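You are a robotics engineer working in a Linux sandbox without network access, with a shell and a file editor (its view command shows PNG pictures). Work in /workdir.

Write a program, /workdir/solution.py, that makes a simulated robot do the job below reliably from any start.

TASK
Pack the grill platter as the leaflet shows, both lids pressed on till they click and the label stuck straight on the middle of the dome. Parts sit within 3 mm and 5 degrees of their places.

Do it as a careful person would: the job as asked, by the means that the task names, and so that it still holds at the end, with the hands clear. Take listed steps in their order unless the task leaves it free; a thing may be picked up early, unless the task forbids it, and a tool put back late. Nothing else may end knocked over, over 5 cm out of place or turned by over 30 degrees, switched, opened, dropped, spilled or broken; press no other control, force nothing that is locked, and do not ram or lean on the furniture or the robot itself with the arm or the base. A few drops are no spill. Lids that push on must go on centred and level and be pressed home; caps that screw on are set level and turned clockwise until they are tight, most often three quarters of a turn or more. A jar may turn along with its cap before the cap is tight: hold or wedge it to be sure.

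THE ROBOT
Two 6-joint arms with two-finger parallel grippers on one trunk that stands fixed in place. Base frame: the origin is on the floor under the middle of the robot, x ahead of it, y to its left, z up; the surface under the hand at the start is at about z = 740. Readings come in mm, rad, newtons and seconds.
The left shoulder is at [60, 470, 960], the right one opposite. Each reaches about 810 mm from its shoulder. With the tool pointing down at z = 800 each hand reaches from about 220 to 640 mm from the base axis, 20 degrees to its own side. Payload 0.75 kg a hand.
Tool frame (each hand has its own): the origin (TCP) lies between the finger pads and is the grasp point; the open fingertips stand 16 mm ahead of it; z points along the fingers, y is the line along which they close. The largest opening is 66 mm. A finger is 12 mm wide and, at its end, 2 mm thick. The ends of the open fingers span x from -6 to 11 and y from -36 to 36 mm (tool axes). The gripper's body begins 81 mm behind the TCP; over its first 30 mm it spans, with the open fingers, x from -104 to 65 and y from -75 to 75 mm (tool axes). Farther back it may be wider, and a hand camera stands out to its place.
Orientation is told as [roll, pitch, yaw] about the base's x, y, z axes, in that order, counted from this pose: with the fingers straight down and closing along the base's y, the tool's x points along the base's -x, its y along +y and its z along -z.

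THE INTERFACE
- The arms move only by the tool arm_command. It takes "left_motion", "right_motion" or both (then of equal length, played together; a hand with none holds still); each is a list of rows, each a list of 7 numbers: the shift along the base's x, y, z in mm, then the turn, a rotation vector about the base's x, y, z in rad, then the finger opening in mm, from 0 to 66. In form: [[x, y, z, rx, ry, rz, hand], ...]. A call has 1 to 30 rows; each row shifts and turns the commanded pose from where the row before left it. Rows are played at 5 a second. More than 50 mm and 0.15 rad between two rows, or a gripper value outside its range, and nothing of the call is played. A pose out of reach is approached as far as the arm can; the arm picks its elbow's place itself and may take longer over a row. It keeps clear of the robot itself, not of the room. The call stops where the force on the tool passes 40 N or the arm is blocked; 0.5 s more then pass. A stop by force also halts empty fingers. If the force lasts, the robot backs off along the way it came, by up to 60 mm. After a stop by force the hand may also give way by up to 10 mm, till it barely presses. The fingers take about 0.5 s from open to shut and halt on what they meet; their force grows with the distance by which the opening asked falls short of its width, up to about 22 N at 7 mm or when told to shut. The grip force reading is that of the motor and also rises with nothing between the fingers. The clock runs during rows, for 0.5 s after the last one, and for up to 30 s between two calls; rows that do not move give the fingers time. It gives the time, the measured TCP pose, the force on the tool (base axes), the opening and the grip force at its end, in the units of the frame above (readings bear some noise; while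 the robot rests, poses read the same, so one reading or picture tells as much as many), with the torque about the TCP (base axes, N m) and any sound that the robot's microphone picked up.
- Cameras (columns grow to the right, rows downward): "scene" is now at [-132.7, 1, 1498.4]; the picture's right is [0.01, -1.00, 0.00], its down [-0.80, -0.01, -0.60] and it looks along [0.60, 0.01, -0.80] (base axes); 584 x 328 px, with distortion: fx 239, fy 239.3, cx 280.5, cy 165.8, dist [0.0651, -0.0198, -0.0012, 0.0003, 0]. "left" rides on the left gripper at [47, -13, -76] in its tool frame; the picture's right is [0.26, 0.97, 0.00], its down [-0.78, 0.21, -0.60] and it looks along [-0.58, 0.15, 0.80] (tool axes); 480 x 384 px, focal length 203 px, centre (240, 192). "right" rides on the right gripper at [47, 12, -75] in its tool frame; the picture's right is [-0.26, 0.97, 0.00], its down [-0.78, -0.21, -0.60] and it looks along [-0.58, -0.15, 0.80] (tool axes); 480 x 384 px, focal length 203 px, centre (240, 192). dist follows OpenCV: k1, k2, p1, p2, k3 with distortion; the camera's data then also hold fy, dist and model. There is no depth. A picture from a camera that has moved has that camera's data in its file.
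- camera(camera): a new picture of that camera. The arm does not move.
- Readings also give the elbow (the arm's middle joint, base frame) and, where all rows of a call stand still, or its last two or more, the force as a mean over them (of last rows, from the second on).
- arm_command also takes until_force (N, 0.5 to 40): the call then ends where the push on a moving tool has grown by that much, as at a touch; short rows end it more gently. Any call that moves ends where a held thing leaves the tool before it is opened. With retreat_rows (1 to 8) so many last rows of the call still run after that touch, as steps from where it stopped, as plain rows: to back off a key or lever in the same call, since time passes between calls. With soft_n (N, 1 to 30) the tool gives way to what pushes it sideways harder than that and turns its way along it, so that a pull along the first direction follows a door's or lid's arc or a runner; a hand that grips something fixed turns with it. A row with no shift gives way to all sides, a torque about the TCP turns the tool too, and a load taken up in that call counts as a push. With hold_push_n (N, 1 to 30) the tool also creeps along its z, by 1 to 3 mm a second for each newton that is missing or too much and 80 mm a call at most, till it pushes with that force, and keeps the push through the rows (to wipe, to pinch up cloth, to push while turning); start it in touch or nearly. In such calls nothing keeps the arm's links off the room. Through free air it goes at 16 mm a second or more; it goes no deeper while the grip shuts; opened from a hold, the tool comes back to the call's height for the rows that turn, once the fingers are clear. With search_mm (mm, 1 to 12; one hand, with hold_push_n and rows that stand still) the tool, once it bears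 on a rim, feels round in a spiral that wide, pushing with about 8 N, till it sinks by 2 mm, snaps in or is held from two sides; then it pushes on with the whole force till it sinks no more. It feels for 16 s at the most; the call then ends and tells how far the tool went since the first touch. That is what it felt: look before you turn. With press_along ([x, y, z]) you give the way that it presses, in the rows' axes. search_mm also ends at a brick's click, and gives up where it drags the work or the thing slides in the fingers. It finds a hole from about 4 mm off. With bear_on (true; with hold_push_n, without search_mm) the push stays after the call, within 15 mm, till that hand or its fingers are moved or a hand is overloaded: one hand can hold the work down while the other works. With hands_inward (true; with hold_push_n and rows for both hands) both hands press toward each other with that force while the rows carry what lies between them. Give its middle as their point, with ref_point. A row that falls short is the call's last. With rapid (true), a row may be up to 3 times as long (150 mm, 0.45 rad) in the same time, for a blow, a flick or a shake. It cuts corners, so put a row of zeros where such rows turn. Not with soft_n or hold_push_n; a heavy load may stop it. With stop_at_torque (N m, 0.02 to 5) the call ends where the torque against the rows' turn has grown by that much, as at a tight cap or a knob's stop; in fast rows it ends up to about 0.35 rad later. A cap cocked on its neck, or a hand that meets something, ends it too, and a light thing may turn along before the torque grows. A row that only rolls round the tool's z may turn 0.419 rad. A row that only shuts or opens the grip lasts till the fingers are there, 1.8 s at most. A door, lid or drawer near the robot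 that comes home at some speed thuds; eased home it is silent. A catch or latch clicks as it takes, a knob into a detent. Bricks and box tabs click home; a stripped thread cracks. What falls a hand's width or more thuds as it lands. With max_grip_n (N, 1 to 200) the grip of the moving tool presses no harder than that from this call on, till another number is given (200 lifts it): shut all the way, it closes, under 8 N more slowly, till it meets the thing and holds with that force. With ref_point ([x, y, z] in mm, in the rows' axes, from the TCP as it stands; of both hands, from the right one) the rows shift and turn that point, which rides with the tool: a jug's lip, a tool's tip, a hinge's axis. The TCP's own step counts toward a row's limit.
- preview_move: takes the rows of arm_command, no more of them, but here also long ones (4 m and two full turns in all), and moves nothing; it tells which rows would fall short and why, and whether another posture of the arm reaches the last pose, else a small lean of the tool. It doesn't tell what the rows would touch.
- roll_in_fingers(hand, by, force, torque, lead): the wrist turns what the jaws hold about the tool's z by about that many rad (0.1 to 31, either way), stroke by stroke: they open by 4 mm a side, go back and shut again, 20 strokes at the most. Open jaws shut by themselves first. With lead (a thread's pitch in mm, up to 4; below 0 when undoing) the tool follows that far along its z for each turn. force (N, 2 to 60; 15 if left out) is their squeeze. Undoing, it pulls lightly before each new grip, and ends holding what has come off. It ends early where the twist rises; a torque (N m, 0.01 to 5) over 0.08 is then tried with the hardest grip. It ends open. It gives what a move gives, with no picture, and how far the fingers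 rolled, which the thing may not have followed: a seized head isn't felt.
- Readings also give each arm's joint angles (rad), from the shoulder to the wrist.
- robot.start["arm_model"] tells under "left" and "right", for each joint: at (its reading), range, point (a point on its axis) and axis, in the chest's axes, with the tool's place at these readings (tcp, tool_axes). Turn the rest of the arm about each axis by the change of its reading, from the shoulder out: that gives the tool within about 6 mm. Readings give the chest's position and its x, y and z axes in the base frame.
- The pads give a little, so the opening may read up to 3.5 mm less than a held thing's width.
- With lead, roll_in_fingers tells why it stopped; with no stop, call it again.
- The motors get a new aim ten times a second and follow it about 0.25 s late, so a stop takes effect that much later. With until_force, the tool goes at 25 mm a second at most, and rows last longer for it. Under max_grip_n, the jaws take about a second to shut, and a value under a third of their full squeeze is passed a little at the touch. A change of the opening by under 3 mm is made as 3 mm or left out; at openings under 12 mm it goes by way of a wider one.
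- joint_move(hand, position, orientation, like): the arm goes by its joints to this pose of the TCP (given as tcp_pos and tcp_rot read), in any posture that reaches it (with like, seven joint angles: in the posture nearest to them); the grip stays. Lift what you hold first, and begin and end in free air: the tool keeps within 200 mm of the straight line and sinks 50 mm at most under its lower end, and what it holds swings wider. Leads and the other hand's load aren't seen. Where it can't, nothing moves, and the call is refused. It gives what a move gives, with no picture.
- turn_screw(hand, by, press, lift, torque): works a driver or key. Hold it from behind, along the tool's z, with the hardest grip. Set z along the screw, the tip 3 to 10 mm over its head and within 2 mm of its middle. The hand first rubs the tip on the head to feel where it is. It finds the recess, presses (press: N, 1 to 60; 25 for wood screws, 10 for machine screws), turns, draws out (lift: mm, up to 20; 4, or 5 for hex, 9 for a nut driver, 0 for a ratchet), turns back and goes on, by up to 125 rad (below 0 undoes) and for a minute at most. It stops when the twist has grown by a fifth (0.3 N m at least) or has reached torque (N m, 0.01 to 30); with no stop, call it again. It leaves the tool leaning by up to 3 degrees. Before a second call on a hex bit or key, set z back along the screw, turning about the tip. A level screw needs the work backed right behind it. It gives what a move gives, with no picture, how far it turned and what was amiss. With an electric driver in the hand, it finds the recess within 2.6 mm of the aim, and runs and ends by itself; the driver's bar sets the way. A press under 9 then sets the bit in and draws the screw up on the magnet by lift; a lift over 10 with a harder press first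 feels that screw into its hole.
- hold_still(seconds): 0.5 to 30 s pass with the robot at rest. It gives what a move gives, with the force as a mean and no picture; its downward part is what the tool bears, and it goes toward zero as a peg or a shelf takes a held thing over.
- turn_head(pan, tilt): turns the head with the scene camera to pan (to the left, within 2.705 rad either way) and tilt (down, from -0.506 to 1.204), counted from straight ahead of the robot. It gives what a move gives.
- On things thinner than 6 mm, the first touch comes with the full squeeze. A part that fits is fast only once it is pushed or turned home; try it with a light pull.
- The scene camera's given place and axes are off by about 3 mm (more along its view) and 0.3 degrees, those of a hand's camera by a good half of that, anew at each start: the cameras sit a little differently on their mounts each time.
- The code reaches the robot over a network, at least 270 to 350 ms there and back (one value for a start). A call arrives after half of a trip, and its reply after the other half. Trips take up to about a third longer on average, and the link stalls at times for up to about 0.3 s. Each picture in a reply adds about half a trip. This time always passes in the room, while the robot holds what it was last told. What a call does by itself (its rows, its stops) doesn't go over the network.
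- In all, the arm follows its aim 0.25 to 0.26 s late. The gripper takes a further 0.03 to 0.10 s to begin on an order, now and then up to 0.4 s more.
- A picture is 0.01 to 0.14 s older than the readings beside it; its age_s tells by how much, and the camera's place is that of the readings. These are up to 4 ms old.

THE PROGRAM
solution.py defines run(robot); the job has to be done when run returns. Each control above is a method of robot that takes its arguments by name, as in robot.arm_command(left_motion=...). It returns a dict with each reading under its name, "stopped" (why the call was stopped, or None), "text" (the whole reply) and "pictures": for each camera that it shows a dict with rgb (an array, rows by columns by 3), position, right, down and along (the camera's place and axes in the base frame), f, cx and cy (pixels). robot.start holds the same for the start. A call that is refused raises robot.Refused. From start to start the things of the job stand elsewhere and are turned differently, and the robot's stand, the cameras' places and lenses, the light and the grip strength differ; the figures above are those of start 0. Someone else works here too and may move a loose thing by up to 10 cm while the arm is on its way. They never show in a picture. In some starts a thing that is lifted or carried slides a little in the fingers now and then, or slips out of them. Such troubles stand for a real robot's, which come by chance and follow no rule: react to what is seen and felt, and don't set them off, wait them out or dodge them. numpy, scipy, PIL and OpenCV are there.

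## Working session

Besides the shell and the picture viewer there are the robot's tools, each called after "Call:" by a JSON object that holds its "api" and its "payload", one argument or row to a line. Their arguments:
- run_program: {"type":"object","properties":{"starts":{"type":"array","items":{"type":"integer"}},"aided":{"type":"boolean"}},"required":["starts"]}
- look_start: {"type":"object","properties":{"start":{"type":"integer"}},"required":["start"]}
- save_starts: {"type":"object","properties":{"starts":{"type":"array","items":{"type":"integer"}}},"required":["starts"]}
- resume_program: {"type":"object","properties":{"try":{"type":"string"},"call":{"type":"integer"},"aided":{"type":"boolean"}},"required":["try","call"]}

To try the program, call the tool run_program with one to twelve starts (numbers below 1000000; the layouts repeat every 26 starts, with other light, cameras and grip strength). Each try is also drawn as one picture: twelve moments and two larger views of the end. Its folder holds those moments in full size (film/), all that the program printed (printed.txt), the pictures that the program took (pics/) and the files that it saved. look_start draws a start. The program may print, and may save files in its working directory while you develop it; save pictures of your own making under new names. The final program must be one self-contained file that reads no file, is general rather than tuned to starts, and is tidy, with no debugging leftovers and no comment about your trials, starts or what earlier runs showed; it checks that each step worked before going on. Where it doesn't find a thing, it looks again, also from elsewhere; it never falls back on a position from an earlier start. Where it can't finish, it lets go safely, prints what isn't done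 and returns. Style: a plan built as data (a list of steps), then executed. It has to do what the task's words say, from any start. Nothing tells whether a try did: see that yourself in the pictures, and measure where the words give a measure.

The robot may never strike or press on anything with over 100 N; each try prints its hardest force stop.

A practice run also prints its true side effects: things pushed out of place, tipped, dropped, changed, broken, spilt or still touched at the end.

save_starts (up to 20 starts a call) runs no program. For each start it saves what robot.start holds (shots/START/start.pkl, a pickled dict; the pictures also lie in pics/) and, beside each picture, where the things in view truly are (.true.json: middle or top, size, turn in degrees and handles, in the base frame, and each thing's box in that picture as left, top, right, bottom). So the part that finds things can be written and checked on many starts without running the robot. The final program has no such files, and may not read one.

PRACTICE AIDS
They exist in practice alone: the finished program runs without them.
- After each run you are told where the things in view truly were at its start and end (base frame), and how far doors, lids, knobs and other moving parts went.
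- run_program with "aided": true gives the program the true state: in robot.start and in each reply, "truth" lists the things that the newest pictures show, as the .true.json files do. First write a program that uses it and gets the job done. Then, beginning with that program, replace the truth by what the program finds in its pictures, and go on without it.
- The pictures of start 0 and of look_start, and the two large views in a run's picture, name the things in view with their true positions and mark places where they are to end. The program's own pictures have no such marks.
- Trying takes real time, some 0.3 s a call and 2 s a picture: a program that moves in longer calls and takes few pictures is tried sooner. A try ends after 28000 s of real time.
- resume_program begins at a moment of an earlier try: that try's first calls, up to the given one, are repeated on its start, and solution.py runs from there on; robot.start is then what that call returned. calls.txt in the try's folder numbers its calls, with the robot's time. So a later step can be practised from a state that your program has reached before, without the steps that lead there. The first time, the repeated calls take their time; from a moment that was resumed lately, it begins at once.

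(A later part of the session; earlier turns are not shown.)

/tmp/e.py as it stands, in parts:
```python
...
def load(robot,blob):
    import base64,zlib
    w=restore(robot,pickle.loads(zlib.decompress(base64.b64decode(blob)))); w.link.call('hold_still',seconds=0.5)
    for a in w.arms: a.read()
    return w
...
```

Call:
{"api": "run_program", "payload": {
  "starts": [13,21,23,24,25,0,1,2,3,4,5,6],
  "aided": true
}}

```text
start 13: the program ran to its end; ended at 1590 s after 649 calls; force stops 0; side effects: none; picture: runs/040_start13/film.png
truly, at the start (base frame, mm): platter tray middle [549.0, 156.0, 753.0], turned -91.0 degrees; plain patty middle [359.0, -111.0, 757.0], turned -89.0 degrees; cheese-topped patty middle [449.0, -109.0, 758.0], turned -89.0 degrees; plain patty middle [361.0, -196.0, 757.0], turned -89.0 degrees; cheese-topped patty middle [451.0, -194.0, 758.0], turned -89.0 degrees; plain patty middle [363.0, -281.0, 757.0], turned -89.0 degrees; cheese-topped patty middle [453.0, -279.0, 758.0], turned -89.0 degrees; beef sausage middle [317.0, 242.0, 759.0], turned -92.0 degrees; beef sausage middle [311.0, 102.0, 759.0], turned -92.0 degrees; beef sausage middle [367.0, 240.0, 759.0], turned -92.0 degrees; beef sausage middle [361.0, 100.0, 759.0], turned -92.0 degrees; butter cup middle [565.0, -93.0, 756.0], turned -107.0 degrees; platter label middle [700.0, -239.0, 815.0], turned -82.0 degrees; cup lid middle [644.0, -65.0, 745.0], turned -85.0 degrees; clear dome lid middle [506.0, 506.0, 771.0], turned 14.0 degrees; sausage board middle [339.0, 171.0, 744.0], turned -92.0 degrees
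truly, at the end (base frame, mm): platter tray middle [545.0, 159.0, 753.0], turned -91.0 degrees; plain patty middle [617.0, 262.0, 753.0], turned -90.0 degrees; cheese-topped patty middle [547.0, 262.0, 754.0], turned -91.0 degrees; plain patty middle [477.0, 264.0, 753.0], turned -172.0 degrees; cheese-topped patty middle [613.0, 54.0, 754.0], turned 89.0 degrees; plain patty middle [544.0, 54.0, 753.0], turned 90.0 degrees; cheese-topped patty middle [473.0, 58.0, 754.0], turned 0.0 degrees; beef sausage middle [633.0, 155.0, 755.0], turned 89.0 degrees; beef sausage middle [596.0, 157.0, 755.0], turned -91.0 degrees; beef sausage middle [459.0, 161.0, 755.0], turned -91.0 degrees; beef sausage middle [495.0, 160.0, 755.0], turned -91.0 degrees; platter label middle [545.0, 158.0, 803.0], turned -90.0 degrees; cup lid middle [545.0, 159.0, 774.0], turned -85.0 degrees; clear dome lid middle [545.0, 159.0, 789.0], turned 89.0 degrees; patty board middle [406.0, -195.0, 744.0], turned -89.0 degrees; sausage board middle [338.0, 169.0, 744.0], turned -93.0 degrees
Trying to pack a plain patty: the plain patty isn't where it should be
The label is 0.5 mm and 0.7 degrees off its place.
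The platter is packed.

start 21: the program ran to its end; ended at 1469 s after 593 calls; force stops 0; side effects: none; picture: runs/040_start21/film.png
truly, at the start (base frame, mm): platter tray middle [514.0, 106.0, 753.0], turned -89.0 degrees; plain patty middle [298.0, -137.0, 757.0], turned -89.0 degrees; cheese-topped patty middle [387.0, -135.0, 758.0], turned -89.0 degrees; plain patty middle [300.0, -222.0, 757.0], turned -89.0 degrees; cheese-topped patty middle [390.0, -219.0, 758.0], turned -89.0 degrees; plain patty middle [302.0, -307.0, 757.0], turned -89.0 degrees; cheese-topped patty middle [392.0, -304.0, 758.0], turned -89.0 degrees; beef sausage middle [284.0, 176.0, 759.0], turned -92.0 degrees; beef sausage middle [280.0, 36.0, 759.0], turned -92.0 degrees; beef sausage middle [334.0, 174.0, 759.0], turned -92.0 degrees; beef sausage middle [330.0, 34.0, 759.0], turned -92.0 degrees; butter cup middle [512.0, -171.0, 756.0], turned -76.0 degrees; platter label middle [671.0, -195.0, 815.0], turned -110.0 degrees; cup lid middle [591.0, -123.0, 745.0], turned -88.0 degrees; clear dome lid middle [444.0, 449.0, 771.0], turned 13.0 degrees; patty board middle [345.0, -221.0, 744.0], turned -89.0 degrees
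truly, at the end (base frame, mm): platter tray middle [499.0, 116.0, 753.0], turned -92.0 degrees; plain patty middle [572.0, 218.0, 753.0], turned -92.0 degrees; cheese-topped patty middle [502.0, 220.0, 754.0], turned -91.0 degrees; plain patty middle [432.0, 221.0, 753.0], turned 89.0 degrees; cheese-topped patty middle [567.0, 11.0, 754.0], turned -2.0 degrees; plain patty middle [497.0, 11.0, 753.0], turned -1.0 degrees; cheese-topped patty middle [428.0, 14.0, 754.0], turned -91.0 degrees; beef sausage middle [585.0, 113.0, 755.0], turned 89.0 degrees; beef sausage middle [550.0, 113.0, 755.0], turned -92.0 degrees; beef sausage middle [413.0, 118.0, 755.0], turned -92.0 degrees; beef sausage middle [448.0, 118.0, 755.0], turned -92.0 degrees; platter label middle [499.0, 117.0, 803.0], turned -92.0 degrees; clear dome lid middle [499.0, 116.0, 789.0], turned 88.0 degrees; patty board middle [345.0, -221.0, 744.0], turned -89.0 degrees
Trying to find the parts: the tray isn't where it should be
The label is 1.1 mm and 0.3 degrees off its place.
The platter is packed.

start 23: the program ran to its end; ended at 1282 s after 506 calls; force stops 0; side effects: none; picture: runs/040_start23/film.png
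truly, at the start (base frame, mm): platter tray middle [516.0, 201.0, 753.0], turned -94.0 degrees; plain patty middle [303.0, -47.0, 757.0], turned -93.0 degrees; cheese-topped patty middle [393.0, -51.0, 758.0], turned -93.0 degrees; plain patty middle [299.0, -132.0, 757.0], turned -93.0 degrees; cheese-topped patty middle [389.0, -136.0, 758.0], turned -93.0 degrees; plain patty middle [295.0, -217.0, 757.0], turned -93.0 degrees; cheese-topped patty middle [385.0, -221.0, 758.0], turned -93.0 degrees; beef sausage middle [277.0, 286.0, 759.0], turned -88.0 degrees; beef sausage middle [282.0, 146.0, 759.0], turned -88.0 degrees; beef sausage middle [327.0, 288.0, 759.0], turned -88.0 degrees; beef sausage middle [332.0, 148.0, 759.0], turned -88.0 degrees; butter cup middle [511.0, -16.0, 756.0], turned -82.0 degrees; platter label middle [557.0, -146.0, 815.0], turned -90.0 degrees; cup lid middle [621.0, -29.0, 745.0], turned -124.0 degrees; clear dome lid middle [539.0, 554.0, 771.0], turned -8.0 degrees; patty board middle [344.0, -134.0, 744.0], turned -93.0 degrees
truly, at the end (base frame, mm): platter tray middle [514.0, 201.0, 753.0], turned -94.0 degrees; plain patty middle [592.0, 301.0, 753.0], turned -94.0 degrees; cheese-topped patty middle [521.0, 306.0, 754.0], turned -93.0 degrees; plain patty middle [450.0, 309.0, 753.0], turned 85.0 degrees; cheese-topped patty middle [576.0, 93.0, 754.0], turned -3.0 degrees; plain patty middle [508.0, 97.0, 753.0], turned 86.0 degrees; cheese-topped patty middle [437.0, 101.0, 754.0], turned -3.0 degrees; beef sausage middle [600.0, 195.0, 755.0], turned -94.0 degrees; beef sausage middle [565.0, 198.0, 755.0], turned -94.0 degrees; beef sausage middle [428.0, 207.0, 755.0], turned -93.0 degrees; beef sausage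 middle [465.0, 204.0, 755.0], turned -94.0 degrees; platter label middle [514.0, 202.0, 803.0], turned -93.0 degrees; cup lid middle [513.0, 202.0, 774.0], turned -120.0 degrees; clear dome lid middle [514.0, 201.0, 789.0], turned -94.0 degrees; sausage board middle [304.0, 217.0, 744.0], turned -88.0 degrees
Trying to pack a cheese patty: the cheese patty isn't where it should be
The label is 1.0 mm and 0.1 degrees off its place.
The platter is packed.

start 24: the program ran to its end; ended at 1312 s after 541 calls; force stops 0; side effects: none; picture: runs/040_start24/film.png
truly, at the start (base frame, mm): platter tray middle [497.0, 205.0, 753.0], turned -89.0 degrees; plain patty middle [288.0, -56.0, 757.0], turned -87.0 degrees; cheese-topped patty middle [378.0, -51.0, 758.0], turned -87.0 degrees; plain patty middle [293.0, -141.0, 757.0], turned -87.0 degrees; cheese-topped patty middle [383.0, -136.0, 758.0], turned -87.0 degrees; plain patty middle [297.0, -226.0, 757.0], turned -87.0 degrees; cheese-topped patty middle [387.0, -221.0, 758.0], turned -87.0 degrees; beef sausage middle [278.0, 282.0, 759.0], turned -95.0 degrees; beef sausage middle [267.0, 143.0, 759.0], turned -95.0 degrees; beef sausage middle [328.0, 278.0, 759.0], turned -95.0 degrees; beef sausage middle [317.0, 139.0, 759.0], turned -95.0 degrees; butter cup middle [509.0, -5.0, 756.0], turned -111.0 degrees; platter label middle [582.0, -151.0, 815.0], turned -86.0 degrees; cup lid middle [515.0, -89.0, 745.0], turned -107.0 degrees; clear dome lid middle [411.0, 540.0, 771.0], turned -5.0 degrees; sausage board middle [298.0, 211.0, 744.0], turned -95.0 degrees
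truly, at the end (base frame, mm): platter tray middle [497.0, 205.0, 753.0], turned -90.0 degrees; plain patty middle [566.0, 310.0, 753.0], turned 90.0 degrees; cheese-topped patty middle [496.0, 309.0, 754.0], turned -90.0 degrees; plain patty middle [426.0, 308.0, 753.0], turned 90.0 degrees; cheese-topped patty middle [567.0, 103.0, 754.0], turned -89.0 degrees; plain patty middle [498.0, 100.0, 753.0], turned 92.0 degrees; cheese-topped patty middle [427.0, 100.0, 754.0], turned 91.0 degrees; beef sausage middle [582.0, 205.0, 755.0], turned -90.0 degrees; beef sausage middle [548.0, 205.0, 755.0], turned -90.0 degrees; beef sausage middle [411.0, 205.0, 755.0], turned -90.0 degrees; beef sausage middle [446.0, 204.0, 755.0], turned -89.0 degrees; platter label middle [497.0, 206.0, 803.0], turned -89.0 degrees; cup lid middle [495.0, 205.0, 774.0], turned -120.0 degrees; clear dome lid middle [497.0, 205.0, 789.0], turned -89.0 degrees; sausage board middle [298.0, 211.0, 744.0], turned -95.0 degrees
Trying to close the dome: the left arm was stopped: stopped in row 6 (left hand): the held thing left the tool; the commanded pose is now the measured one
The label is 1.3 mm and 0.3 degrees off its place.
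The platter is packed.

start 25: the program ran to its end; ended at 977 s after 408 calls; force stops 0; side effects: none; picture: runs/040_start25/film.png
truly, at the start (base frame, mm): platter tray middle [504.0, 202.0, 753.0], turned -92.0 degrees; plain patty middle [312.0, -49.0, 757.0], turned -91.0 degrees; cheese-topped patty middle [402.0, -51.0, 758.0], turned -91.0 degrees; plain patty middle [310.0, -134.0, 757.0], turned -91.0 degrees; cheese-topped patty middle [400.0, -136.0, 758.0], turned -91.0 degrees; plain patty middle [308.0, -219.0, 757.0], turned -91.0 degrees; cheese-topped patty middle [398.0, -221.0, 758.0], turned -91.0 degrees; beef sausage middle [278.0, 277.0, 759.0], turned -89.0 degrees; beef sausage middle [279.0, 137.0, 759.0], turned -89.0 degrees; beef sausage middle [328.0, 277.0, 759.0], turned -89.0 degrees; beef sausage middle [329.0, 137.0, 759.0], turned -89.0 degrees; butter cup middle [508.0, -10.0, 756.0], turned -97.0 degrees; platter label middle [583.0, -137.0, 815.0], turned -118.0 degrees; cup lid middle [581.0, -8.0, 745.0], turned -89.0 degrees; clear dome lid middle [432.0, 557.0, 771.0], turned 12.0 degrees; patty board middle [355.0, -135.0, 744.0], turned -91.0 degrees
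truly, at the end (base frame, mm): platter tray middle [503.0, 202.0, 753.0], turned -92.0 degrees; plain patty middle [578.0, 302.0, 753.0], turned 87.0 degrees; cheese-topped patty middle [507.0, 307.0, 754.0], turned -91.0 degrees; plain patty middle [437.0, 308.0, 753.0], turned 87.0 degrees; cheese-topped patty middle [569.0, 96.0, 754.0], turned -92.0 degrees; plain patty middle [499.0, 97.0, 753.0], turned 87.0 degrees; cheese-topped patty middle [428.0, 100.0, 754.0], turned -2.0 degrees; beef sausage middle [590.0, 199.0, 755.0], turned -93.0 degrees; beef sausage middle [553.0, 200.0, 755.0], turned -92.0 degrees; beef sausage middle [418.0, 205.0, 755.0], turned -92.0 degrees; beef sausage middle [453.0, 204.0, 755.0], turned -92.0 degrees; platter label middle [495.0, -224.0, 740.0], turned -81.0 degrees; cup lid middle [503.0, 203.0, 774.0], turned -101.0 degrees; clear dome lid middle [503.0, 202.0, 789.0], turned 88.0 degrees; patty board middle [355.0, -144.0, 744.0], turned -91.0 degrees; label feeder middle [623.0, -161.0, 777.0], turned -117.0 degrees
Trying to stick the label on: the right arm was stopped: stopped in row 5 (right hand): the held thing left the tool; the commanded pose is now the measured one
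Trying to stick the label on: the right arm was stopped: out of reach
Trying to stick the label on: the right arm was stopped: out of reach
Trying to stick the label on: the right arm was stopped: out of reach
Trying to stick the label on: the right arm was stopped: out of reach
Trying to stick the label on: the right arm was stopped: out of reach
The hands couldn't be taken away: the right arm was stopped: out of reach
Not done: stick the label on; smooth the label; check the label

start 0: the program ran to its end; ended at 1392 s after 559 calls; force stops 0; side effects: none; picture: runs/040_start0/film.png
truly, at the start (base frame, mm): platter tray middle [523.0, 217.0, 753.0], turned -88.0 degrees; plain patty middle [299.0, -54.0, 757.0], turned -88.0 degrees; cheese-topped patty middle [389.0, -51.0, 758.0], turned -88.0 degrees; plain patty middle [302.0, -139.0, 757.0], turned -88.0 degrees; cheese-topped patty middle [392.0, -136.0, 758.0], turned -88.0 degrees; plain patty middle [305.0, -224.0, 757.0], turned -88.0 degrees; cheese-topped patty middle [394.0, -221.0, 758.0], turned -88.0 degrees; beef sausage middle [282.0, 247.0, 759.0], turned -94.0 degrees; beef sausage middle [273.0, 107.0, 759.0], turned -94.0 degrees; beef sausage middle [331.0, 244.0, 759.0], turned -94.0 degrees; beef sausage middle [323.0, 104.0, 759.0], turned -94.0 degrees; butter cup middle [517.0, -30.0, 756.0], turned -73.0 degrees; platter label middle [540.0, -171.0, 815.0], turned -73.0 degrees; cup lid middle [606.0, -3.0, 745.0], turned -76.0 degrees; clear dome lid middle [491.0, 563.0, 771.0], turned 1.0 degrees; sausage board middle [302.0, 176.0, 744.0], turned -94.0 degrees
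truly, at the end (base frame, mm): platter tray middle [523.0, 217.0, 753.0], turned -88.0 degrees; plain patty middle [590.0, 323.0, 753.0], turned 93.0 degrees; cheese-topped patty middle [520.0, 323.0, 754.0], turned -88.0 degrees; plain patty middle [450.0, 320.0, 753.0], turned -87.0 degrees; cheese-topped patty middle [596.0, 115.0, 754.0], turned -89.0 degrees; plain patty middle [526.0, 113.0, 753.0], turned 91.0 degrees; cheese-topped patty middle [455.0, 112.0, 754.0], turned 92.0 degrees; beef sausage middle [609.0, 220.0, 755.0], turned -88.0 degrees; beef sausage middle [574.0, 219.0, 755.0], turned -88.0 degrees; beef sausage middle [437.0, 215.0, 755.0], turned -88.0 degrees; beef sausage middle [473.0, 216.0, 755.0], turned -89.0 degrees; platter label middle [523.0, 217.0, 803.0], turned -88.0 degrees; cup lid middle [522.0, 218.0, 774.0], turned -81.0 degrees; clear dome lid middle [523.0, 217.0, 789.0], turned -88.0 degrees; sausage board middle [302.0, 176.0, 744.0], turned -94.0 degrees
Trying to pack a plain patty: the plain patty let the fingers shut to 0 mm
Trying to put the butter cup in the middle: the butter cup didn't come between the fingers
The label is 0.6 mm and 0.3 degrees off its place.
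The platter is packed.

start 1: the program ran to its end; ended at 1373 s after 548 calls; force stops 0; side effects: none; picture: runs/040_start1/film.png
truly, at the start (base frame, mm): platter tray middle [514.0, 201.0, 753.0], turned -90.0 degrees; plain patty middle [313.0, -83.0, 757.0], turned -92.0 degrees; cheese-topped patty middle [403.0, -87.0, 758.0], turned -92.0 degrees; plain patty middle [310.0, -168.0, 757.0], turned -92.0 degrees; cheese-topped patty middle [400.0, -172.0, 758.0], turned -92.0 degrees; plain patty middle [306.0, -253.0, 757.0], turned -92.0 degrees; cheese-topped patty middle [396.0, -257.0, 758.0], turned -92.0 degrees; beef sausage middle [267.0, 219.0, 759.0], turned -86.0 degrees; beef sausage middle [277.0, 80.0, 759.0], turned -86.0 degrees; beef sausage middle [317.0, 223.0, 759.0], turned -86.0 degrees; beef sausage middle [327.0, 83.0, 759.0], turned -86.0 degrees; butter cup middle [516.0, -17.0, 756.0], turned -109.0 degrees; platter label middle [666.0, -174.0, 815.0], turned -103.0 degrees; cup lid middle [604.0, -26.0, 745.0], turned -72.0 degrees; clear dome lid middle [469.0, 549.0, 771.0], turned 7.0 degrees; sausage board middle [297.0, 151.0, 744.0], turned -86.0 degrees
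truly, at the end (base frame, mm): platter tray middle [515.0, 200.0, 753.0], turned -90.0 degrees; plain patty middle [585.0, 304.0, 753.0], turned -88.0 degrees; cheese-topped patty middle [514.0, 305.0, 754.0], turned -89.0 degrees; plain patty middle [443.0, 303.0, 753.0], turned 91.0 degrees; cheese-topped patty middle [586.0, 96.0, 754.0], turned 91.0 degrees; plain patty middle [515.0, 96.0, 753.0], turned 90.0 degrees; cheese-topped patty middle [445.0, 95.0, 754.0], turned 1.0 degrees; beef sausage middle [601.0, 200.0, 755.0], turned -90.0 degrees; beef sausage middle [566.0, 200.0, 755.0], turned -90.0 degrees; beef sausage middle [428.0, 199.0, 755.0], turned -90.0 degrees; beef sausage middle [464.0, 200.0, 755.0], turned -90.0 degrees; platter label middle [514.0, 200.0, 803.0], turned -89.0 degrees; cup lid middle [514.0, 201.0, 774.0], turned -87.0 degrees; clear dome lid middle [515.0, 200.0, 789.0], turned 90.0 degrees; patty board middle [355.0, -170.0, 744.0], turned -92.0 degrees; sausage board middle [297.0, 151.0, 744.0], turned -86.0 degrees
Trying to pack a plain patty: the left arm was stopped: stopped in row 9 (left hand): the held thing left the tool; the commanded pose is now the measured one
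The label is 0.3 mm and 0.5 degrees off its place.
The platter is packed.

start 2: the program ran to its end; ended at 1272 s after 507 calls; force stops 0; side effects: none; picture: runs/040_start2/film.png
truly, at the start (base frame, mm): platter tray middle [504.0, 217.0, 753.0], turned -87.0 degrees; plain patty middle [316.0, -80.0, 757.0], turned -98.0 degrees; cheese-topped patty middle [405.0, -93.0, 758.0], turned -98.0 degrees; plain patty middle [304.0, -164.0, 757.0], turned -98.0 degrees; cheese-topped patty middle [393.0, -178.0, 758.0], turned -98.0 degrees; plain patty middle [291.0, -248.0, 757.0], turned -98.0 degrees; cheese-topped patty middle [380.0, -262.0, 758.0], turned -98.0 degrees; beef sausage middle [271.0, 304.0, 759.0], turned -87.0 degrees; beef sausage middle [277.0, 164.0, 759.0], turned -87.0 degrees; beef sausage middle [321.0, 306.0, 759.0], turned -87.0 degrees; beef sausage middle [327.0, 166.0, 759.0], turned -87.0 degrees; butter cup middle [517.0, -72.0, 756.0], turned -85.0 degrees; platter label middle [550.0, -200.0, 815.0], turned -102.0 degrees; cup lid middle [588.0, 1.0, 745.0], turned -96.0 degrees; clear dome lid middle [453.0, 578.0, 771.0], turned -2.0 degrees; patty board middle [348.0, -171.0, 744.0], turned -98.0 degrees
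truly, at the end (base frame, mm): platter tray middle [500.0, 213.0, 753.0], turned -87.0 degrees; plain patty middle [564.0, 321.0, 753.0], turned -87.0 degrees; cheese-topped patty middle [494.0, 318.0, 754.0], turned -87.0 degrees; plain patty middle [424.0, 313.0, 753.0], turned 94.0 degrees; cheese-topped patty middle [576.0, 112.0, 754.0], turned 93.0 degrees; plain patty middle [504.0, 110.0, 753.0], turned 93.0 degrees; cheese-topped patty middle [435.0, 105.0, 754.0], turned -177.0 degrees; beef sausage middle [585.0, 217.0, 755.0], turned -87.0 degrees; beef sausage middle [549.0, 215.0, 755.0], turned -87.0 degrees; beef sausage middle [414.0, 208.0, 755.0], turned -87.0 degrees; beef sausage middle [449.0, 210.0, 755.0], turned -87.0 degrees; platter label middle [499.0, 213.0, 803.0], turned -87.0 degrees; cup lid middle [500.0, 212.0, 774.0], turned -104.0 degrees; clear dome lid middle [500.0, 213.0, 789.0], turned -87.0 degrees; sausage board middle [299.0, 235.0, 744.0], turned -87.0 degrees; patty board middle [348.0, -171.0, 744.0], turned -98.0 degrees
The label is 0.6 mm and 0.5 degrees off its place.
The platter is packed.

start 3: the program ran to its end; ended at 1287 s after 519 calls; force stops 0; side effects: none; picture: runs/040_start3/film.png
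truly, at the start (base frame, mm): platter tray middle [541.0, 189.0, 753.0], turned -92.0 degrees; plain patty middle [339.0, -59.0, 757.0], turned -86.0 degrees; cheese-topped patty middle [429.0, -52.0, 758.0], turned -86.0 degrees; plain patty middle [345.0, -143.0, 757.0], turned -86.0 degrees; cheese-topped patty middle [435.0, -137.0, 758.0], turned -86.0 degrees; plain patty middle [351.0, -228.0, 757.0], turned -86.0 degrees; cheese-topped patty middle [441.0, -222.0, 758.0], turned -86.0 degrees; beef sausage middle [322.0, 308.0, 759.0], turned -94.0 degrees; beef sausage middle [312.0, 168.0, 759.0], turned -94.0 degrees; beef sausage middle [372.0, 304.0, 759.0], turned -94.0 degrees; beef sausage middle [362.0, 165.0, 759.0], turned -94.0 degrees; butter cup middle [540.0, -30.0, 756.0], turned -94.0 degrees; platter label middle [607.0, -144.0, 815.0], turned -103.0 degrees; cup lid middle [614.0, -35.0, 745.0], turned -90.0 degrees; clear dome lid middle [470.0, 532.0, 771.0], turned -1.0 degrees; sausage board middle [342.0, 236.0, 744.0], turned -94.0 degrees
truly, at the end (base frame, mm): platter tray middle [542.0, 189.0, 753.0], turned -92.0 degrees; plain patty middle [616.0, 290.0, 753.0], turned -92.0 degrees; cheese-topped patty middle [546.0, 293.0, 754.0], turned -93.0 degrees; plain patty middle [476.0, 295.0, 753.0], turned 87.0 degrees; cheese-topped patty middle [609.0, 81.0, 754.0], turned -92.0 degrees; plain patty middle [538.0, 85.0, 753.0], turned 87.0 degrees; cheese-topped patty middle [467.0, 86.0, 754.0], turned -1.0 degrees; beef sausage middle [627.0, 186.0, 755.0], turned -91.0 degrees; beef sausage middle [593.0, 186.0, 755.0], turned -92.0 degrees; beef sausage middle [456.0, 192.0, 755.0], turned -92.0 degrees; beef sausage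 middle [491.0, 190.0, 755.0], turned -92.0 degrees; platter label middle [541.0, 189.0, 803.0], turned -92.0 degrees; cup lid middle [541.0, 190.0, 774.0], turned -99.0 degrees; clear dome lid middle [542.0, 189.0, 789.0], turned -92.0 degrees; sausage board middle [342.0, 236.0, 744.0], turned -94.0 degrees
Trying to pack a cheese patty: the cheese patty isn't where it should be
The label is 0.5 mm and 0.1 degrees off its place.
The platter is packed.

start 4: the program ran to its end; ended at 1309 s after 526 calls; force stops 0; side effects: none; picture: runs/040_start4/film.png
truly, at the start (base frame, mm): platter tray middle [499.0, 105.0, 753.0], turned -86.0 degrees; plain patty middle [307.0, -180.0, 757.0], turned -87.0 degrees; cheese-topped patty middle [397.0, -175.0, 758.0], turned -87.0 degrees; plain patty middle [311.0, -265.0, 757.0], turned -87.0 degrees; cheese-topped patty middle [401.0, -260.0, 758.0], turned -87.0 degrees; plain patty middle [315.0, -350.0, 757.0], turned -87.0 degrees; cheese-topped patty middle [405.0, -345.0, 758.0], turned -87.0 degrees; beef sausage middle [279.0, 146.0, 759.0], turned -92.0 degrees; beef sausage middle [275.0, 6.0, 759.0], turned -92.0 degrees; beef sausage middle [329.0, 145.0, 759.0], turned -92.0 degrees; beef sausage middle [325.0, 5.0, 759.0], turned -92.0 degrees; butter cup middle [519.0, -141.0, 756.0], turned -85.0 degrees; platter label middle [696.0, -208.0, 815.0], turned -96.0 degrees; cup lid middle [616.0, -127.0, 745.0], turned -67.0 degrees; clear dome lid middle [424.0, 466.0, 771.0], turned -2.0 degrees; sausage board middle [302.0, 75.0, 744.0], turned -92.0 degrees
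truly, at the end (base frame, mm): platter tray middle [488.0, 114.0, 753.0], turned -88.0 degrees; plain patty middle [555.0, 220.0, 753.0], turned -88.0 degrees; cheese-topped patty middle [484.0, 218.0, 754.0], turned -87.0 degrees; plain patty middle [414.0, 215.0, 753.0], turned -91.0 degrees; cheese-topped patty middle [563.0, 12.0, 754.0], turned 2.0 degrees; plain patty middle [493.0, 11.0, 753.0], turned 93.0 degrees; cheese-topped patty middle [422.0, 6.0, 754.0], turned -88.0 degrees; beef sausage middle [574.0, 115.0, 755.0], turned -88.0 degrees; beef sausage middle [539.0, 115.0, 755.0], turned -88.0 degrees; beef sausage middle [402.0, 110.0, 755.0], turned -88.0 degrees; beef sausage middle [437.0, 112.0, 755.0], turned -88.0 degrees; platter label middle [487.0, 112.0, 803.0], turned -88.0 degrees; cup lid middle [487.0, 114.0, 774.0], turned -64.0 degrees; clear dome lid middle [488.0, 114.0, 789.0], turned -88.0 degrees; patty board middle [356.0, -263.0, 744.0], turned -87.0 degrees
The label is 1.4 mm and 0.1 degrees off its place.
The platter is packed.

start 5: the program ran to its end; ended at 1302 s after 509 calls; force stops 0; side effects: none; picture: runs/040_start5/film.png
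truly, at the start (base frame, mm): platter tray middle [521.0, 183.0, 753.0], turned -88.0 degrees; plain patty middle [288.0, -64.0, 757.0], turned -85.0 degrees; cheese-topped patty middle [378.0, -57.0, 758.0], turned -85.0 degrees; plain patty middle [295.0, -149.0, 757.0], turned -85.0 degrees; cheese-topped patty middle [385.0, -142.0, 758.0], turned -85.0 degrees; plain patty middle [302.0, -234.0, 757.0], turned -85.0 degrees; cheese-topped patty middle [392.0, -226.0, 758.0], turned -85.0 degrees; beef sausage middle [279.0, 278.0, 759.0], turned -91.0 degrees; beef sausage middle [277.0, 138.0, 759.0], turned -91.0 degrees; beef sausage middle [329.0, 277.0, 759.0], turned -91.0 degrees; beef sausage middle [327.0, 137.0, 759.0], turned -91.0 degrees; butter cup middle [505.0, -42.0, 756.0], turned -99.0 degrees; platter label middle [667.0, -144.0, 815.0], turned -86.0 degrees; cup lid middle [600.0, -32.0, 745.0], turned -105.0 degrees; clear dome lid middle [439.0, 558.0, 771.0], turned -2.0 degrees; sausage board middle [303.0, 207.0, 744.0], turned -91.0 degrees
truly, at the end (base frame, mm): platter tray middle [520.0, 183.0, 753.0], turned -89.0 degrees; plain patty middle [588.0, 289.0, 753.0], turned -90.0 degrees; cheese-topped patty middle [517.0, 288.0, 754.0], turned -89.0 degrees; plain patty middle [447.0, 286.0, 753.0], turned 90.0 degrees; cheese-topped patty middle [593.0, 81.0, 754.0], turned -88.0 degrees; plain patty middle [522.0, 79.0, 753.0], turned 90.0 degrees; cheese-topped patty middle [453.0, 78.0, 754.0], turned 2.0 degrees; beef sausage middle [606.0, 185.0, 755.0], turned -89.0 degrees; beef sausage middle [570.0, 185.0, 755.0], turned -89.0 degrees; beef sausage middle [432.0, 182.0, 755.0], turned -88.0 degrees; beef sausage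 middle [469.0, 183.0, 755.0], turned -89.0 degrees; platter label middle [520.0, 182.0, 803.0], turned -89.0 degrees; cup lid middle [520.0, 184.0, 774.0], turned -117.0 degrees; clear dome lid middle [520.0, 183.0, 789.0], turned -89.0 degrees; sausage board middle [303.0, 207.0, 744.0], turned -91.0 degrees
Trying to pack a plain patty: the plain patty isn't where it should be
The label is 1.3 mm and 0.3 degrees off its place.
The platter is packed.

start 6: the program ran to its end; ended at 1365 s after 555 calls; force stops 0; side effects: none; picture: runs/040_start6/film.png
truly, at the start (base frame, mm): platter tray middle [497.0, 217.0, 753.0], turned -87.0 degrees; plain patty middle [314.0, -52.0, 757.0], turned -87.0 degrees; cheese-topped patty middle [404.0, -46.0, 758.0], turned -87.0 degrees; plain patty middle [319.0, -136.0, 757.0], turned -87.0 degrees; cheese-topped patty middle [409.0, -131.0, 758.0], turned -87.0 degrees; plain patty middle [324.0, -221.0, 757.0], turned -87.0 degrees; cheese-topped patty middle [414.0, -216.0, 758.0], turned -87.0 degrees; beef sausage middle [272.0, 263.0, 759.0], turned -88.0 degrees; beef sausage middle [277.0, 124.0, 759.0], turned -88.0 degrees; beef sausage middle [322.0, 265.0, 759.0], turned -88.0 degrees; beef sausage middle [327.0, 125.0, 759.0], turned -88.0 degrees; butter cup middle [521.0, 2.0, 756.0], turned -82.0 degrees; platter label middle [529.0, -236.0, 815.0], turned -55.0 degrees; cup lid middle [633.0, -60.0, 745.0], turned -121.0 degrees; clear dome lid middle [434.0, 571.0, 771.0], turned -5.0 degrees; sausage board middle [300.0, 194.0, 744.0], turned -88.0 degrees
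truly, at the end (base frame, mm): platter tray middle [495.0, 219.0, 753.0], turned -87.0 degrees; plain patty middle [559.0, 326.0, 753.0], turned 92.0 degrees; cheese-topped patty middle [489.0, 324.0, 754.0], turned -89.0 degrees; plain patty middle [420.0, 320.0, 753.0], turned 92.0 degrees; cheese-topped patty middle [570.0, 120.0, 754.0], turned -86.0 degrees; plain patty middle [501.0, 114.0, 753.0], turned -89.0 degrees; cheese-topped patty middle [430.0, 111.0, 754.0], turned 4.0 degrees; beef sausage middle [582.0, 223.0, 755.0], turned -87.0 degrees; beef sausage middle [547.0, 222.0, 755.0], turned -87.0 degrees; beef sausage middle [408.0, 214.0, 755.0], turned -87.0 degrees; beef sausage middle [445.0, 216.0, 755.0], turned -87.0 degrees; platter label middle [494.0, 218.0, 803.0], turned -87.0 degrees; cup lid middle [494.0, 220.0, 774.0], turned -160.0 degrees; clear dome lid middle [495.0, 219.0, 789.0], turned -87.0 degrees; sausage board middle [300.0, 194.0, 744.0], turned -88.0 degrees
Trying to pack a plain patty: the plain patty isn't where it should be
The label is 1.3 mm and 0.4 degrees off its place.
The platter is packed.
```

```bash
cd /workdir && python dev/score.py 040; grep -v -e ' look ' -e ' ease ' runs/040_start25/trace.txt | tail -40; tail -60 runs/040_start25/calls.txt | cut -c1-200
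```

```text
040_start0 pla 0.8/1 1.6/1 0.6/-1 | che 2.2/0 0.8/-1 2.2/0 | beesau 0.4/0 0.4/0 1.1/0 1.0/-1 | butcup 1.4/0@760 | cuplid 1.4/0@774 | clelid 0.0/0@789 | plalab 0.0/0@803
040_start1 pla 0.0/2 2.2/1 0.0/0 | che 1.4/1 1.0/1 1.0/1 | beesau 0.5/0 0.3/0 1.1/0 0.3/0 | butcup 1.4/0@760 | cuplid 1.4/0@774 | clelid 0.0/0@789 | plalab 1.0/1@803
040_start13 pla 0.3/1 0.3/9 1.3/1 | che 1.0/0 0.3/0 1.8/1 | beesau 2.9/0 1.2/0 0.7/0 0.7/0 | butcup 0.0/0@760 | cuplid 0.0/0@774 | clelid 0.0/0@789 | plalab 1.0/1@803
040_start2 pla 0.7/0 0.7/1 1.7/0 | che 1.3/0 1.0/0 0.7/0 | beesau 1.5/0 1.8/0 0.6/0 0.5/0 | butcup 1.0/0@760 | cuplid 1.0/0@774 | clelid 0.0/0@789 | plalab 1.0/0@803
040_start21 pla 0.8/0 1.5/1 1.9/1 | che 0.6/1 2.2/0 2.6/1 | beesau 0.4/1 1.3/0 1.1/0 0.4/0 | butcup 1.0/0@760 | cuplid 1.0/0@774 | clelid 0.0/0@789 | plalab 1.0/0@803
040_start23 pla 1.5/0 1.6/-1 1.3/0 | che 1.3/1 0.9/1 1.1/1 | beesau 0.3/0 0.7/0 0.3/1 1.7/0 | butcup 1.4/0@760 | cuplid 1.4/0@774 | clelid 0.0/0@789 | plalab 1.0/1@803
040_start24 pla 1.4/0 1.4/0 1.4/2 | che 1.0/0 2.0/1 1.0/1 | beesau 1.5/0 0.3/0 0.5/0 1.0/1 | butcup 2.0/0@760 | cuplid 2.0/0@774 | clelid 0.0/1@789 | plalab 1.0/1@803
040_start25 pla 2.1/-1 0.5/-1 1.1/-1 | che 1.1/1 0.5/0 1.5/0 | beesau 0.6/-1 0.7/0 1.4/0 0.7/0 | butcup 1.0/0@760 | cuplid 1.0/0@774 | clelid 0.0/0@789 | plalab 426.1/11@740  BAD ['label']
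040_start3 pla 0.6/0 0.5/-1 0.4/-1 | che 0.4/-1 1.8/0 2.1/1 | beesau 1.4/1 1.3/0 0.4/0 0.8/0 | butcup 1.4/0@760 | cuplid 1.4/0@774 | clelid 0.0/0@789 | plalab 1.0/0@803
040_start4 pla 0.8/0 0.6/-3 1.7/1 | che 0.4/1 1.5/0 1.7/0 | beesau 2.1/0 0.8/0 1.1/0 0.4/0 | butcup 1.0/0@760 | cuplid 1.0/0@774 | clelid 0.0/0@789 | plalab 2.2/0@803
040_start5 pla 0.8/-1 1.2/-1 0.2/-1 | che 1.6/0 1.4/1 1.2/1 | beesau 0.7/0 1.3/0 1.6/1 0.9/0 | butcup 1.0/0@760 | cuplid 1.0/0@774 | clelid 0.0/0@789 | plalab 1.0/0@803
040_start6 pla 0.7/-1 0.9/-1 1.3/-2 | che 1.3/-2 1.2/1 0.7/1 | beesau 0.8/0 1.4/0 0.8/0 0.7/0 | butcup 1.4/0@760 | cuplid 1.4/0@774 | clelid 0.0/0@789 | plalab 1.4/0@803
230 STEP 10 pack a sausage t 546.1
230 PICK left sausage [332.4 136.8 748.0] tilt 7 stretch 0.742
   held gap 22.5 [ -0.1   0.1  -0.4] [ -0.4  -0.2   0.1] truth [ -3.0   0.7] z[783.0, 806.0] yaw -90 tilt 1
248 SET sausage off [ -0.1   0.2   0.0] truth [ -4.1  -0.5] z[744.0, 767.0] yaw -92 tilt 0 | tray truth [ -3.8   0.0] 
248 STEP 11 put the butter cup in the middle t 580.3
248 PICK left butter cup [512.1 -10.7 740.0] tilt 32 stretch 0.914
   held gap 48.3 [ -1.0   0.0   1.0] [  0.2  -0.5   0.1] truth [ -4.4   0.6] z[771.0, 803.0] yaw -96 tilt 0
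270 SET butter cup off [  0.9   1.0   0.0] truth [ -4.1   0.3] z[744.0, 776.0] yaw -110 tilt 0 | tray truth [ -4.3   0.2] 
270 STEP 12 close the butter cup t 627.6
270 DRAG right [584.5  -8.2 740.0] [-90.0   0.0   0.0] tilt 37
    278 press 2.5 miss [  1.7   0.4   1.8] F [ -7.7  -6.9   7.9] clicks 0 
    284 press 2.5 miss [  0.8   1.7   1.5] F [ -5.2  -5.5   7.4] clicks 0 
    290 press 2.5 miss [ -1.8   2.6   1.4] F [  1.0   0.4   4.7] clicks 0 
   went [-83.2  -2.0  -0.0] truth [ -3.4   2.2] z[740.0, 751.0] yaw -89 tilt 0
293 PICK left cup lid [501.4 -10.2 740.0] tilt 27 stretch 0.922
   held gap 55.9 [  2.6  -0.3   2.6] [  0.5  -2.1  -0.1] truth [ -3.7   0.7] z[771.0, 782.0] yaw -89 tilt 0
318 SET cup lid off [ -1.1  -0.2   1.1] truth [ -3.1  -0.6] z[769.0, 780.0] yaw -101 tilt 0 | tray truth [ -4.3   0.3] 
318 PRESS_HOME t 748.2
    324 press 2 miss [  1.3  -0.8   1.3] F [ -6.7   4.4   0.4] clicks 0 
    325 press 5 miss [  0.7  -0.5   1.6] F [  0.8  -0.6   8.2] clicks 0 
    326 press 8 miss [  0.9  -0.7   2.7] F [  0.6   0.3  14.0] clicks 1 
327 STEP 13 check the packing t 769.4
333 STEP 14 close the dome t 787.9
333 PICK left dome [435.2 555.5 740.0] tilt 0 stretch 0.803
   held gap 22.7 [ -0.4   0.4   0.5] [  0.5  -0.6   0.4] truth [ -5.0  -0.5] z[772.0, 835.0] yaw 12 tilt 0
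357 SET dome off [ -0.6  -0.5   0.7] truth [ -4.1   1.3] z[759.0, 821.0] yaw 88 tilt 0 | tray truth [ -4.7   0.7] 
357 PRESS_HOME t 847.1
    365 press 2 miss [  0.8  -2.0   1.2] F [ -6.3   3.5   1.3] clicks 1 
    366 press 5 miss [  0.8  -1.9   1.3] F [ -5.7   3.8   9.4] clicks 1 
    367 press 8 miss [  0.7  -1.9   1.4] F [ -4.5   2.7  14.0] clicks 1 
    368 press 11 miss [  1.0  -2.2   2.2] F [ -4.5   3.5  18.6] clicks 2 
369 STEP 15 stick the label on t 876.7
369 PEEL_LABEL t 876.7
TROUBLE the right arm was stopped: stopped in row 5 (right hand): the held thing left the tool; the commanded pose is now the measured one
TROUBLE the right arm was stopped: out of reach
TROUBLE the right arm was stopped: out of reach
TROUBLE the right arm was stopped: out of reach
TROUBLE the right arm was stopped: out of reach
TROUBLE the right arm was stopped: out of reach
TROUBLE the right arm was stopped: out of reach
349 835.1 s camera
350 836.1 s camera
351 838.5 s arm_command
352 840.5 s arm_command
353 842.7 s arm_command
354 844.1 s arm_command
355 847.1 s arm_command
356 847.4 s camera
357 848.1 s camera
358 855.3 s arm_command
359 856.3 s arm_command
360 859.7 s arm_command
361 860.0 s camera
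362 863.1 s arm_command
363 863.5 s camera
364 865.8 s arm_command
365 867.8 s arm_command
366 869.9 s arm_command
367 871.7 s arm_command
368 873.5 s arm_command
369 876.7 s arm_command
370 883.5 s arm_command
371 890.4 s arm_command
372 891.3 s arm_command
373 891.6 s camera
374 898.9 s arm_command
375 905.7 s arm_command
376 906.0 s camera
377 909.0 s arm_command
378 909.3 s camera
379 911.5 s arm_command
380 914.3 s arm_command
381 916.4 s arm_command
382 918.4 s arm_command
383 920.1 s arm_command
384 924.3 s arm_command
385 928.1 s arm_command
386 934.9 s arm_command
387 941.7 s arm_command
388 948.5 s arm_command
389 955.3 s arm_command
390 957.3 s arm_command
391 958.3 s arm_command
392 959.3 s arm_command
393 961.0 s arm_command
394 962.0 s arm_command
395 962.9 s arm_command
396 964.2 s arm_command
397 965.2 s arm_command
398 966.2 s arm_command
399 967.5 s arm_command
400 968.4 s arm_command
401 969.4 s arm_command
402 970.6 s arm_command
403 971.6 s arm_command
404 972.6 s arm_command
405 973.8 s arm_command
406 974.8 s arm_command
407 975.9 s arm_command
408 977.2 s arm_command
```

View /workdir/runs/040_start25/film.png

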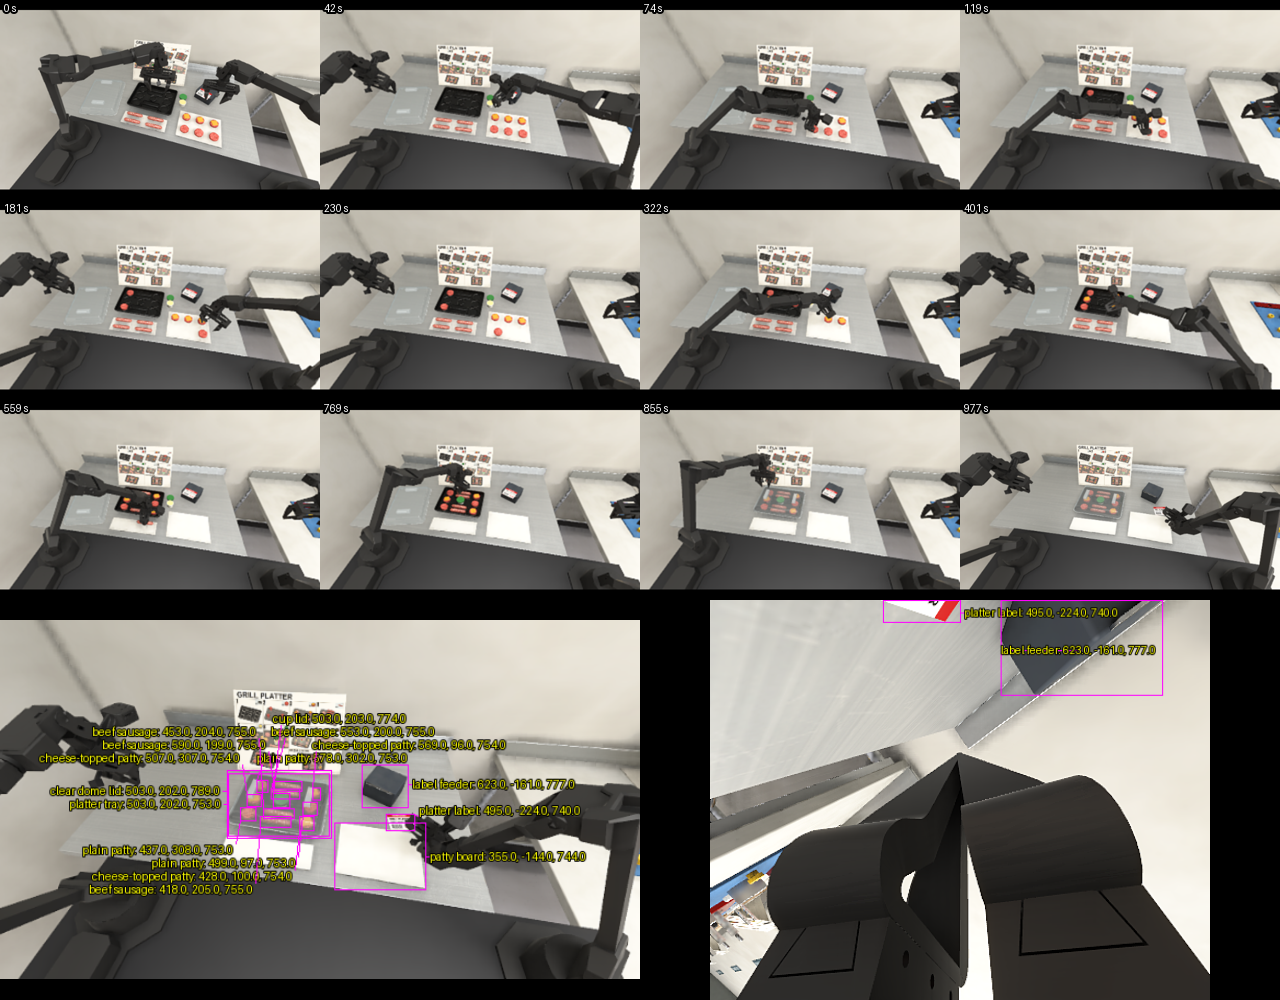

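```bash
cd /workdir && cat dev/calls.py; python dev/calls.py runs/040_start25 382 396 2>&1 | cut -c1-600 || true; python - <<'E'
import pickle,numpy as np
log=pickle.load(open('/workdir/runs/040_start25/log.pkl','rb'))
for i in range(382,395):
    n,a,r=log[i][:3]
    print(i,n,len(a.get('right_motion',[])),np.round(r['right_joint angles'],2),r['right_tcp_pos'],r['right_finger_gap'],r['right_contact_force'],r['stopped'])
    print('     ',[l[:400] for l in r['text'].splitlines() if 'reach' in l or 'eard' in l])
    for t in r.get('truth',[]):
        if 'platter label' in t['name']: print('     ',t['centre'],t['size'],t['yaw'],t['tilt'])
E
```

```text
import pickle,sys,glob,numpy as np
run=sys.argv[1]; run=run if '/' in run else sorted(glob.glob('runs/%s*'%run))[0]
log=pickle.load(open(run+'/log.pkl','rb')); lo,hi=int(sys.argv[2]),int(sys.argv[3])
for i,(n,kw,r) in enumerate(log):
    if lo<=i<=hi and 't' in r:
        a='right' if 'right_motion' in kw else 'left'; m=kw.get(a+'_motion',[[0]*7])
        extra=[l for l in r['text'].splitlines() if not l.startswith(('left','right','t:','chest','head'))]
        print(i,n[:4],a[0],len(m),'%.0f'%m[-1][-1],r[a+'_tcp_pos'],r[a+'_finger_gap'],r[a+'_gripper_force'],r[a+'_contact_force'],{k:v for k,v in kw.items() if 'motion' not in k} or '',*extra)
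382 arm_ r 6 20 [532.0, -144.1, 828.2] 20.8 0.1 [-0.3, 0.8, -0.7] 
383 arm_ r 3 0 [532.2, -144.0, 828.2] 0.0 33.5 [0.8, 2.9, 0.6] {'max_grip_n': 200}
384 arm_ r 17 0 [533.9, -141.9, 837.3] 0.0 32.3 [0.7, 1.6, -0.3] 
385 arm_ r 15 0 [531.1, -145.1, 836.5] 0.0 33.0 [8.4, 7.6, -1.7] 
386 arm_ r 30 0 [505.7, -176.5, 810.1] 0.0 32.2 [4.2, 4.9, -3.9] 
387 arm_ r 30 0 [484.7, -202.5, 794.4] 0.0 32.9 [1.8, 4.0, -4.8] 
388 arm_ r 30 0 [465.9, -229.7, 775.7] 0.0 33.5 [1.4, 3.1, -4.2] 
389 arm_ r 30 0 [452.5, -242.3, 772.1] 0.6 33.7 [1.3, 7.5, 5.5] 
390 arm_ r 27 0 [452.4, -251.8, 771.1] 0.0 26.0 [-1.1, -0.8, 4.8]  stopped in row 5 (right hand): the held thing left the tool; the commanded pose is now the measured one
391 arm_ l 1 0 [264.1, 470.2, 1058.7] 0.0 7.5 [-0.2, -0.1, 0.1] 
392 arm_ r 1 0 [452.4, -251.8, 771.2] 0.0 25.8 [-0.4, -0.4, 2.2] 
393 arm_ r 10 0 [449.9, -254.4, 793.0] 0.0 25.4 [0.8, 2.5, -4.5] 
394 arm_ l 1 0 [264.1, 470.2, 1058.7] 0.0 7.6 [0.2, 0.4, 0.0] 
395 arm_ r 1 0 [449.7, -254.7, 793.2] 0.0 25.8 [1.8, 2.2, -4.1] 
396 arm_ r 10 0 [447.8, -256.9, 801.9] 0.0 26.1 [1.7, 2.1, -4.5] 
382 arm_command 6 [ 0.93  0.96  0.    1.31 -1.42  1.23 -2.51] [532.0, -144.1, 828.2] 20.8 [-0.3, 0.8, -0.7] None
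      []
      [583.0, -137.0, 815.0] [85.0, 70.0, 0.0] -118.0 0
383 arm_command 3 [ 0.93  0.96  0.    1.31 -1.42  1.23 -2.5 ] [532.2, -144.0, 828.2] 0.0 [0.8, 2.9, 0.6] None
      []
      [583.0, -137.0, 819.0] [85.0, 70.0, 0.0] -118.0 0
384 arm_command 17 [ 0.94  1.02  0.    1.14 -1.33  1.36 -2.95] [533.9, -141.9, 837.3] 0.0 [0.7, 1.6, -0.3] None
      []
      [584.0, -138.0, 825.0] [85.0, 70.0, 0.0] -119.0 4
385 arm_command 15 [ 0.95  1.04  0.    1.13 -1.34  1.4  -3.05] [531.1, -145.1, 836.5] 0.0 [8.4, 7.6, -1.7] None
      []
      [581.0, -142.0, 824.0] [85.0, 70.0, 0.0] -118.0 1
386 arm_command 30 [ 0.95  0.96  0.    1.45 -1.44  1.32 -3.05] [505.7, -176.5, 810.1] 0.0 [4.2, 4.9, -3.9] None
      []
      [535.0, -157.0, 788.0] [85.0, 70.0, 0.0] -85.0 53
387 arm_command 30 [ 0.95  0.88  0.    1.71 -1.59  1.23 -3.06] [484.7, -202.5, 794.4] 0.0 [1.8, 4.0, -4.8] None
      []
      [520.0, -186.0, 772.0] [85.0, 70.0, 0.0] -89.0 37
388 arm_command 30 [ 0.92  0.84  0.    1.93 -1.77  1.15 -3.06] [465.9, -229.7, 775.7] 0.0 [1.4, 3.1, -4.2] None
      []
      [502.0, -212.0, 758.0] [85.0, 70.0, 0.0] -87.0 7
389 arm_command 30 [ 0.89  0.78  0.    2.11 -2.    1.09 -3.04] [452.5, -242.3, 772.1] 0.6 [1.3, 7.5, 5.5] None
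      []
      [493.0, -215.0, 754.0] [85.0, 70.0, 0.0] -81.0 0
390 arm_command 27 [ 0.87  0.77  0.    2.14 -2.03  1.08 -3.02] [452.4, -251.8, 771.1] 0.0 [-1.1, -0.8, 4.8] stopped in row 5 (right hand): the held thing left the tool; the commanded pose is now the measured one
      []
      [495.0, -224.0, 740.0] [85.0, 70.0, 0.0] -81.0 0
391 arm_command 0 [ 0.87  0.77  0.    2.14 -2.03  1.08 -3.02] [452.4, -251.8, 771.2] 0.0 [-1.1, 0.4, 1.7] None
      []
      [495.0, -224.0, 740.0] [85.0, 70.0, 0.0] -81.0 0
392 arm_command 1 [ 0.87  0.77  0.    2.14 -2.03  1.08 -3.02] [452.4, -251.8, 771.2] 0.0 [-0.4, -0.4, 2.2] None
      []
      [495.0, -224.0, 740.0] [85.0, 70.0, 0.0] -81.0 0
393 arm_command 10 [ 0.87  0.68  0.    2.18 -2.01  1.06 -3.06] [449.9, -254.4, 793.0] 0.0 [0.8, 2.5, -4.5] None
      ['right hand out of reach, approached as far as the arm can: row 4 (row 4: joint 6 at its end (1 is at the shoulder); short by 16.0 mm and 0.017 rad)']
      [495.0, -224.0, 740.0] [85.0, 70.0, 0.0] -81.0 0
394 arm_command 0 [ 0.87  0.68  0.    2.18 -2.01  1.06 -3.06] [449.8, -254.6, 793.1] 0.0 [0.6, 2.0, -4.0] None
      []
      [495.0, -224.0, 740.0] [85.0, 70.0, 0.0] -81.0 0
```

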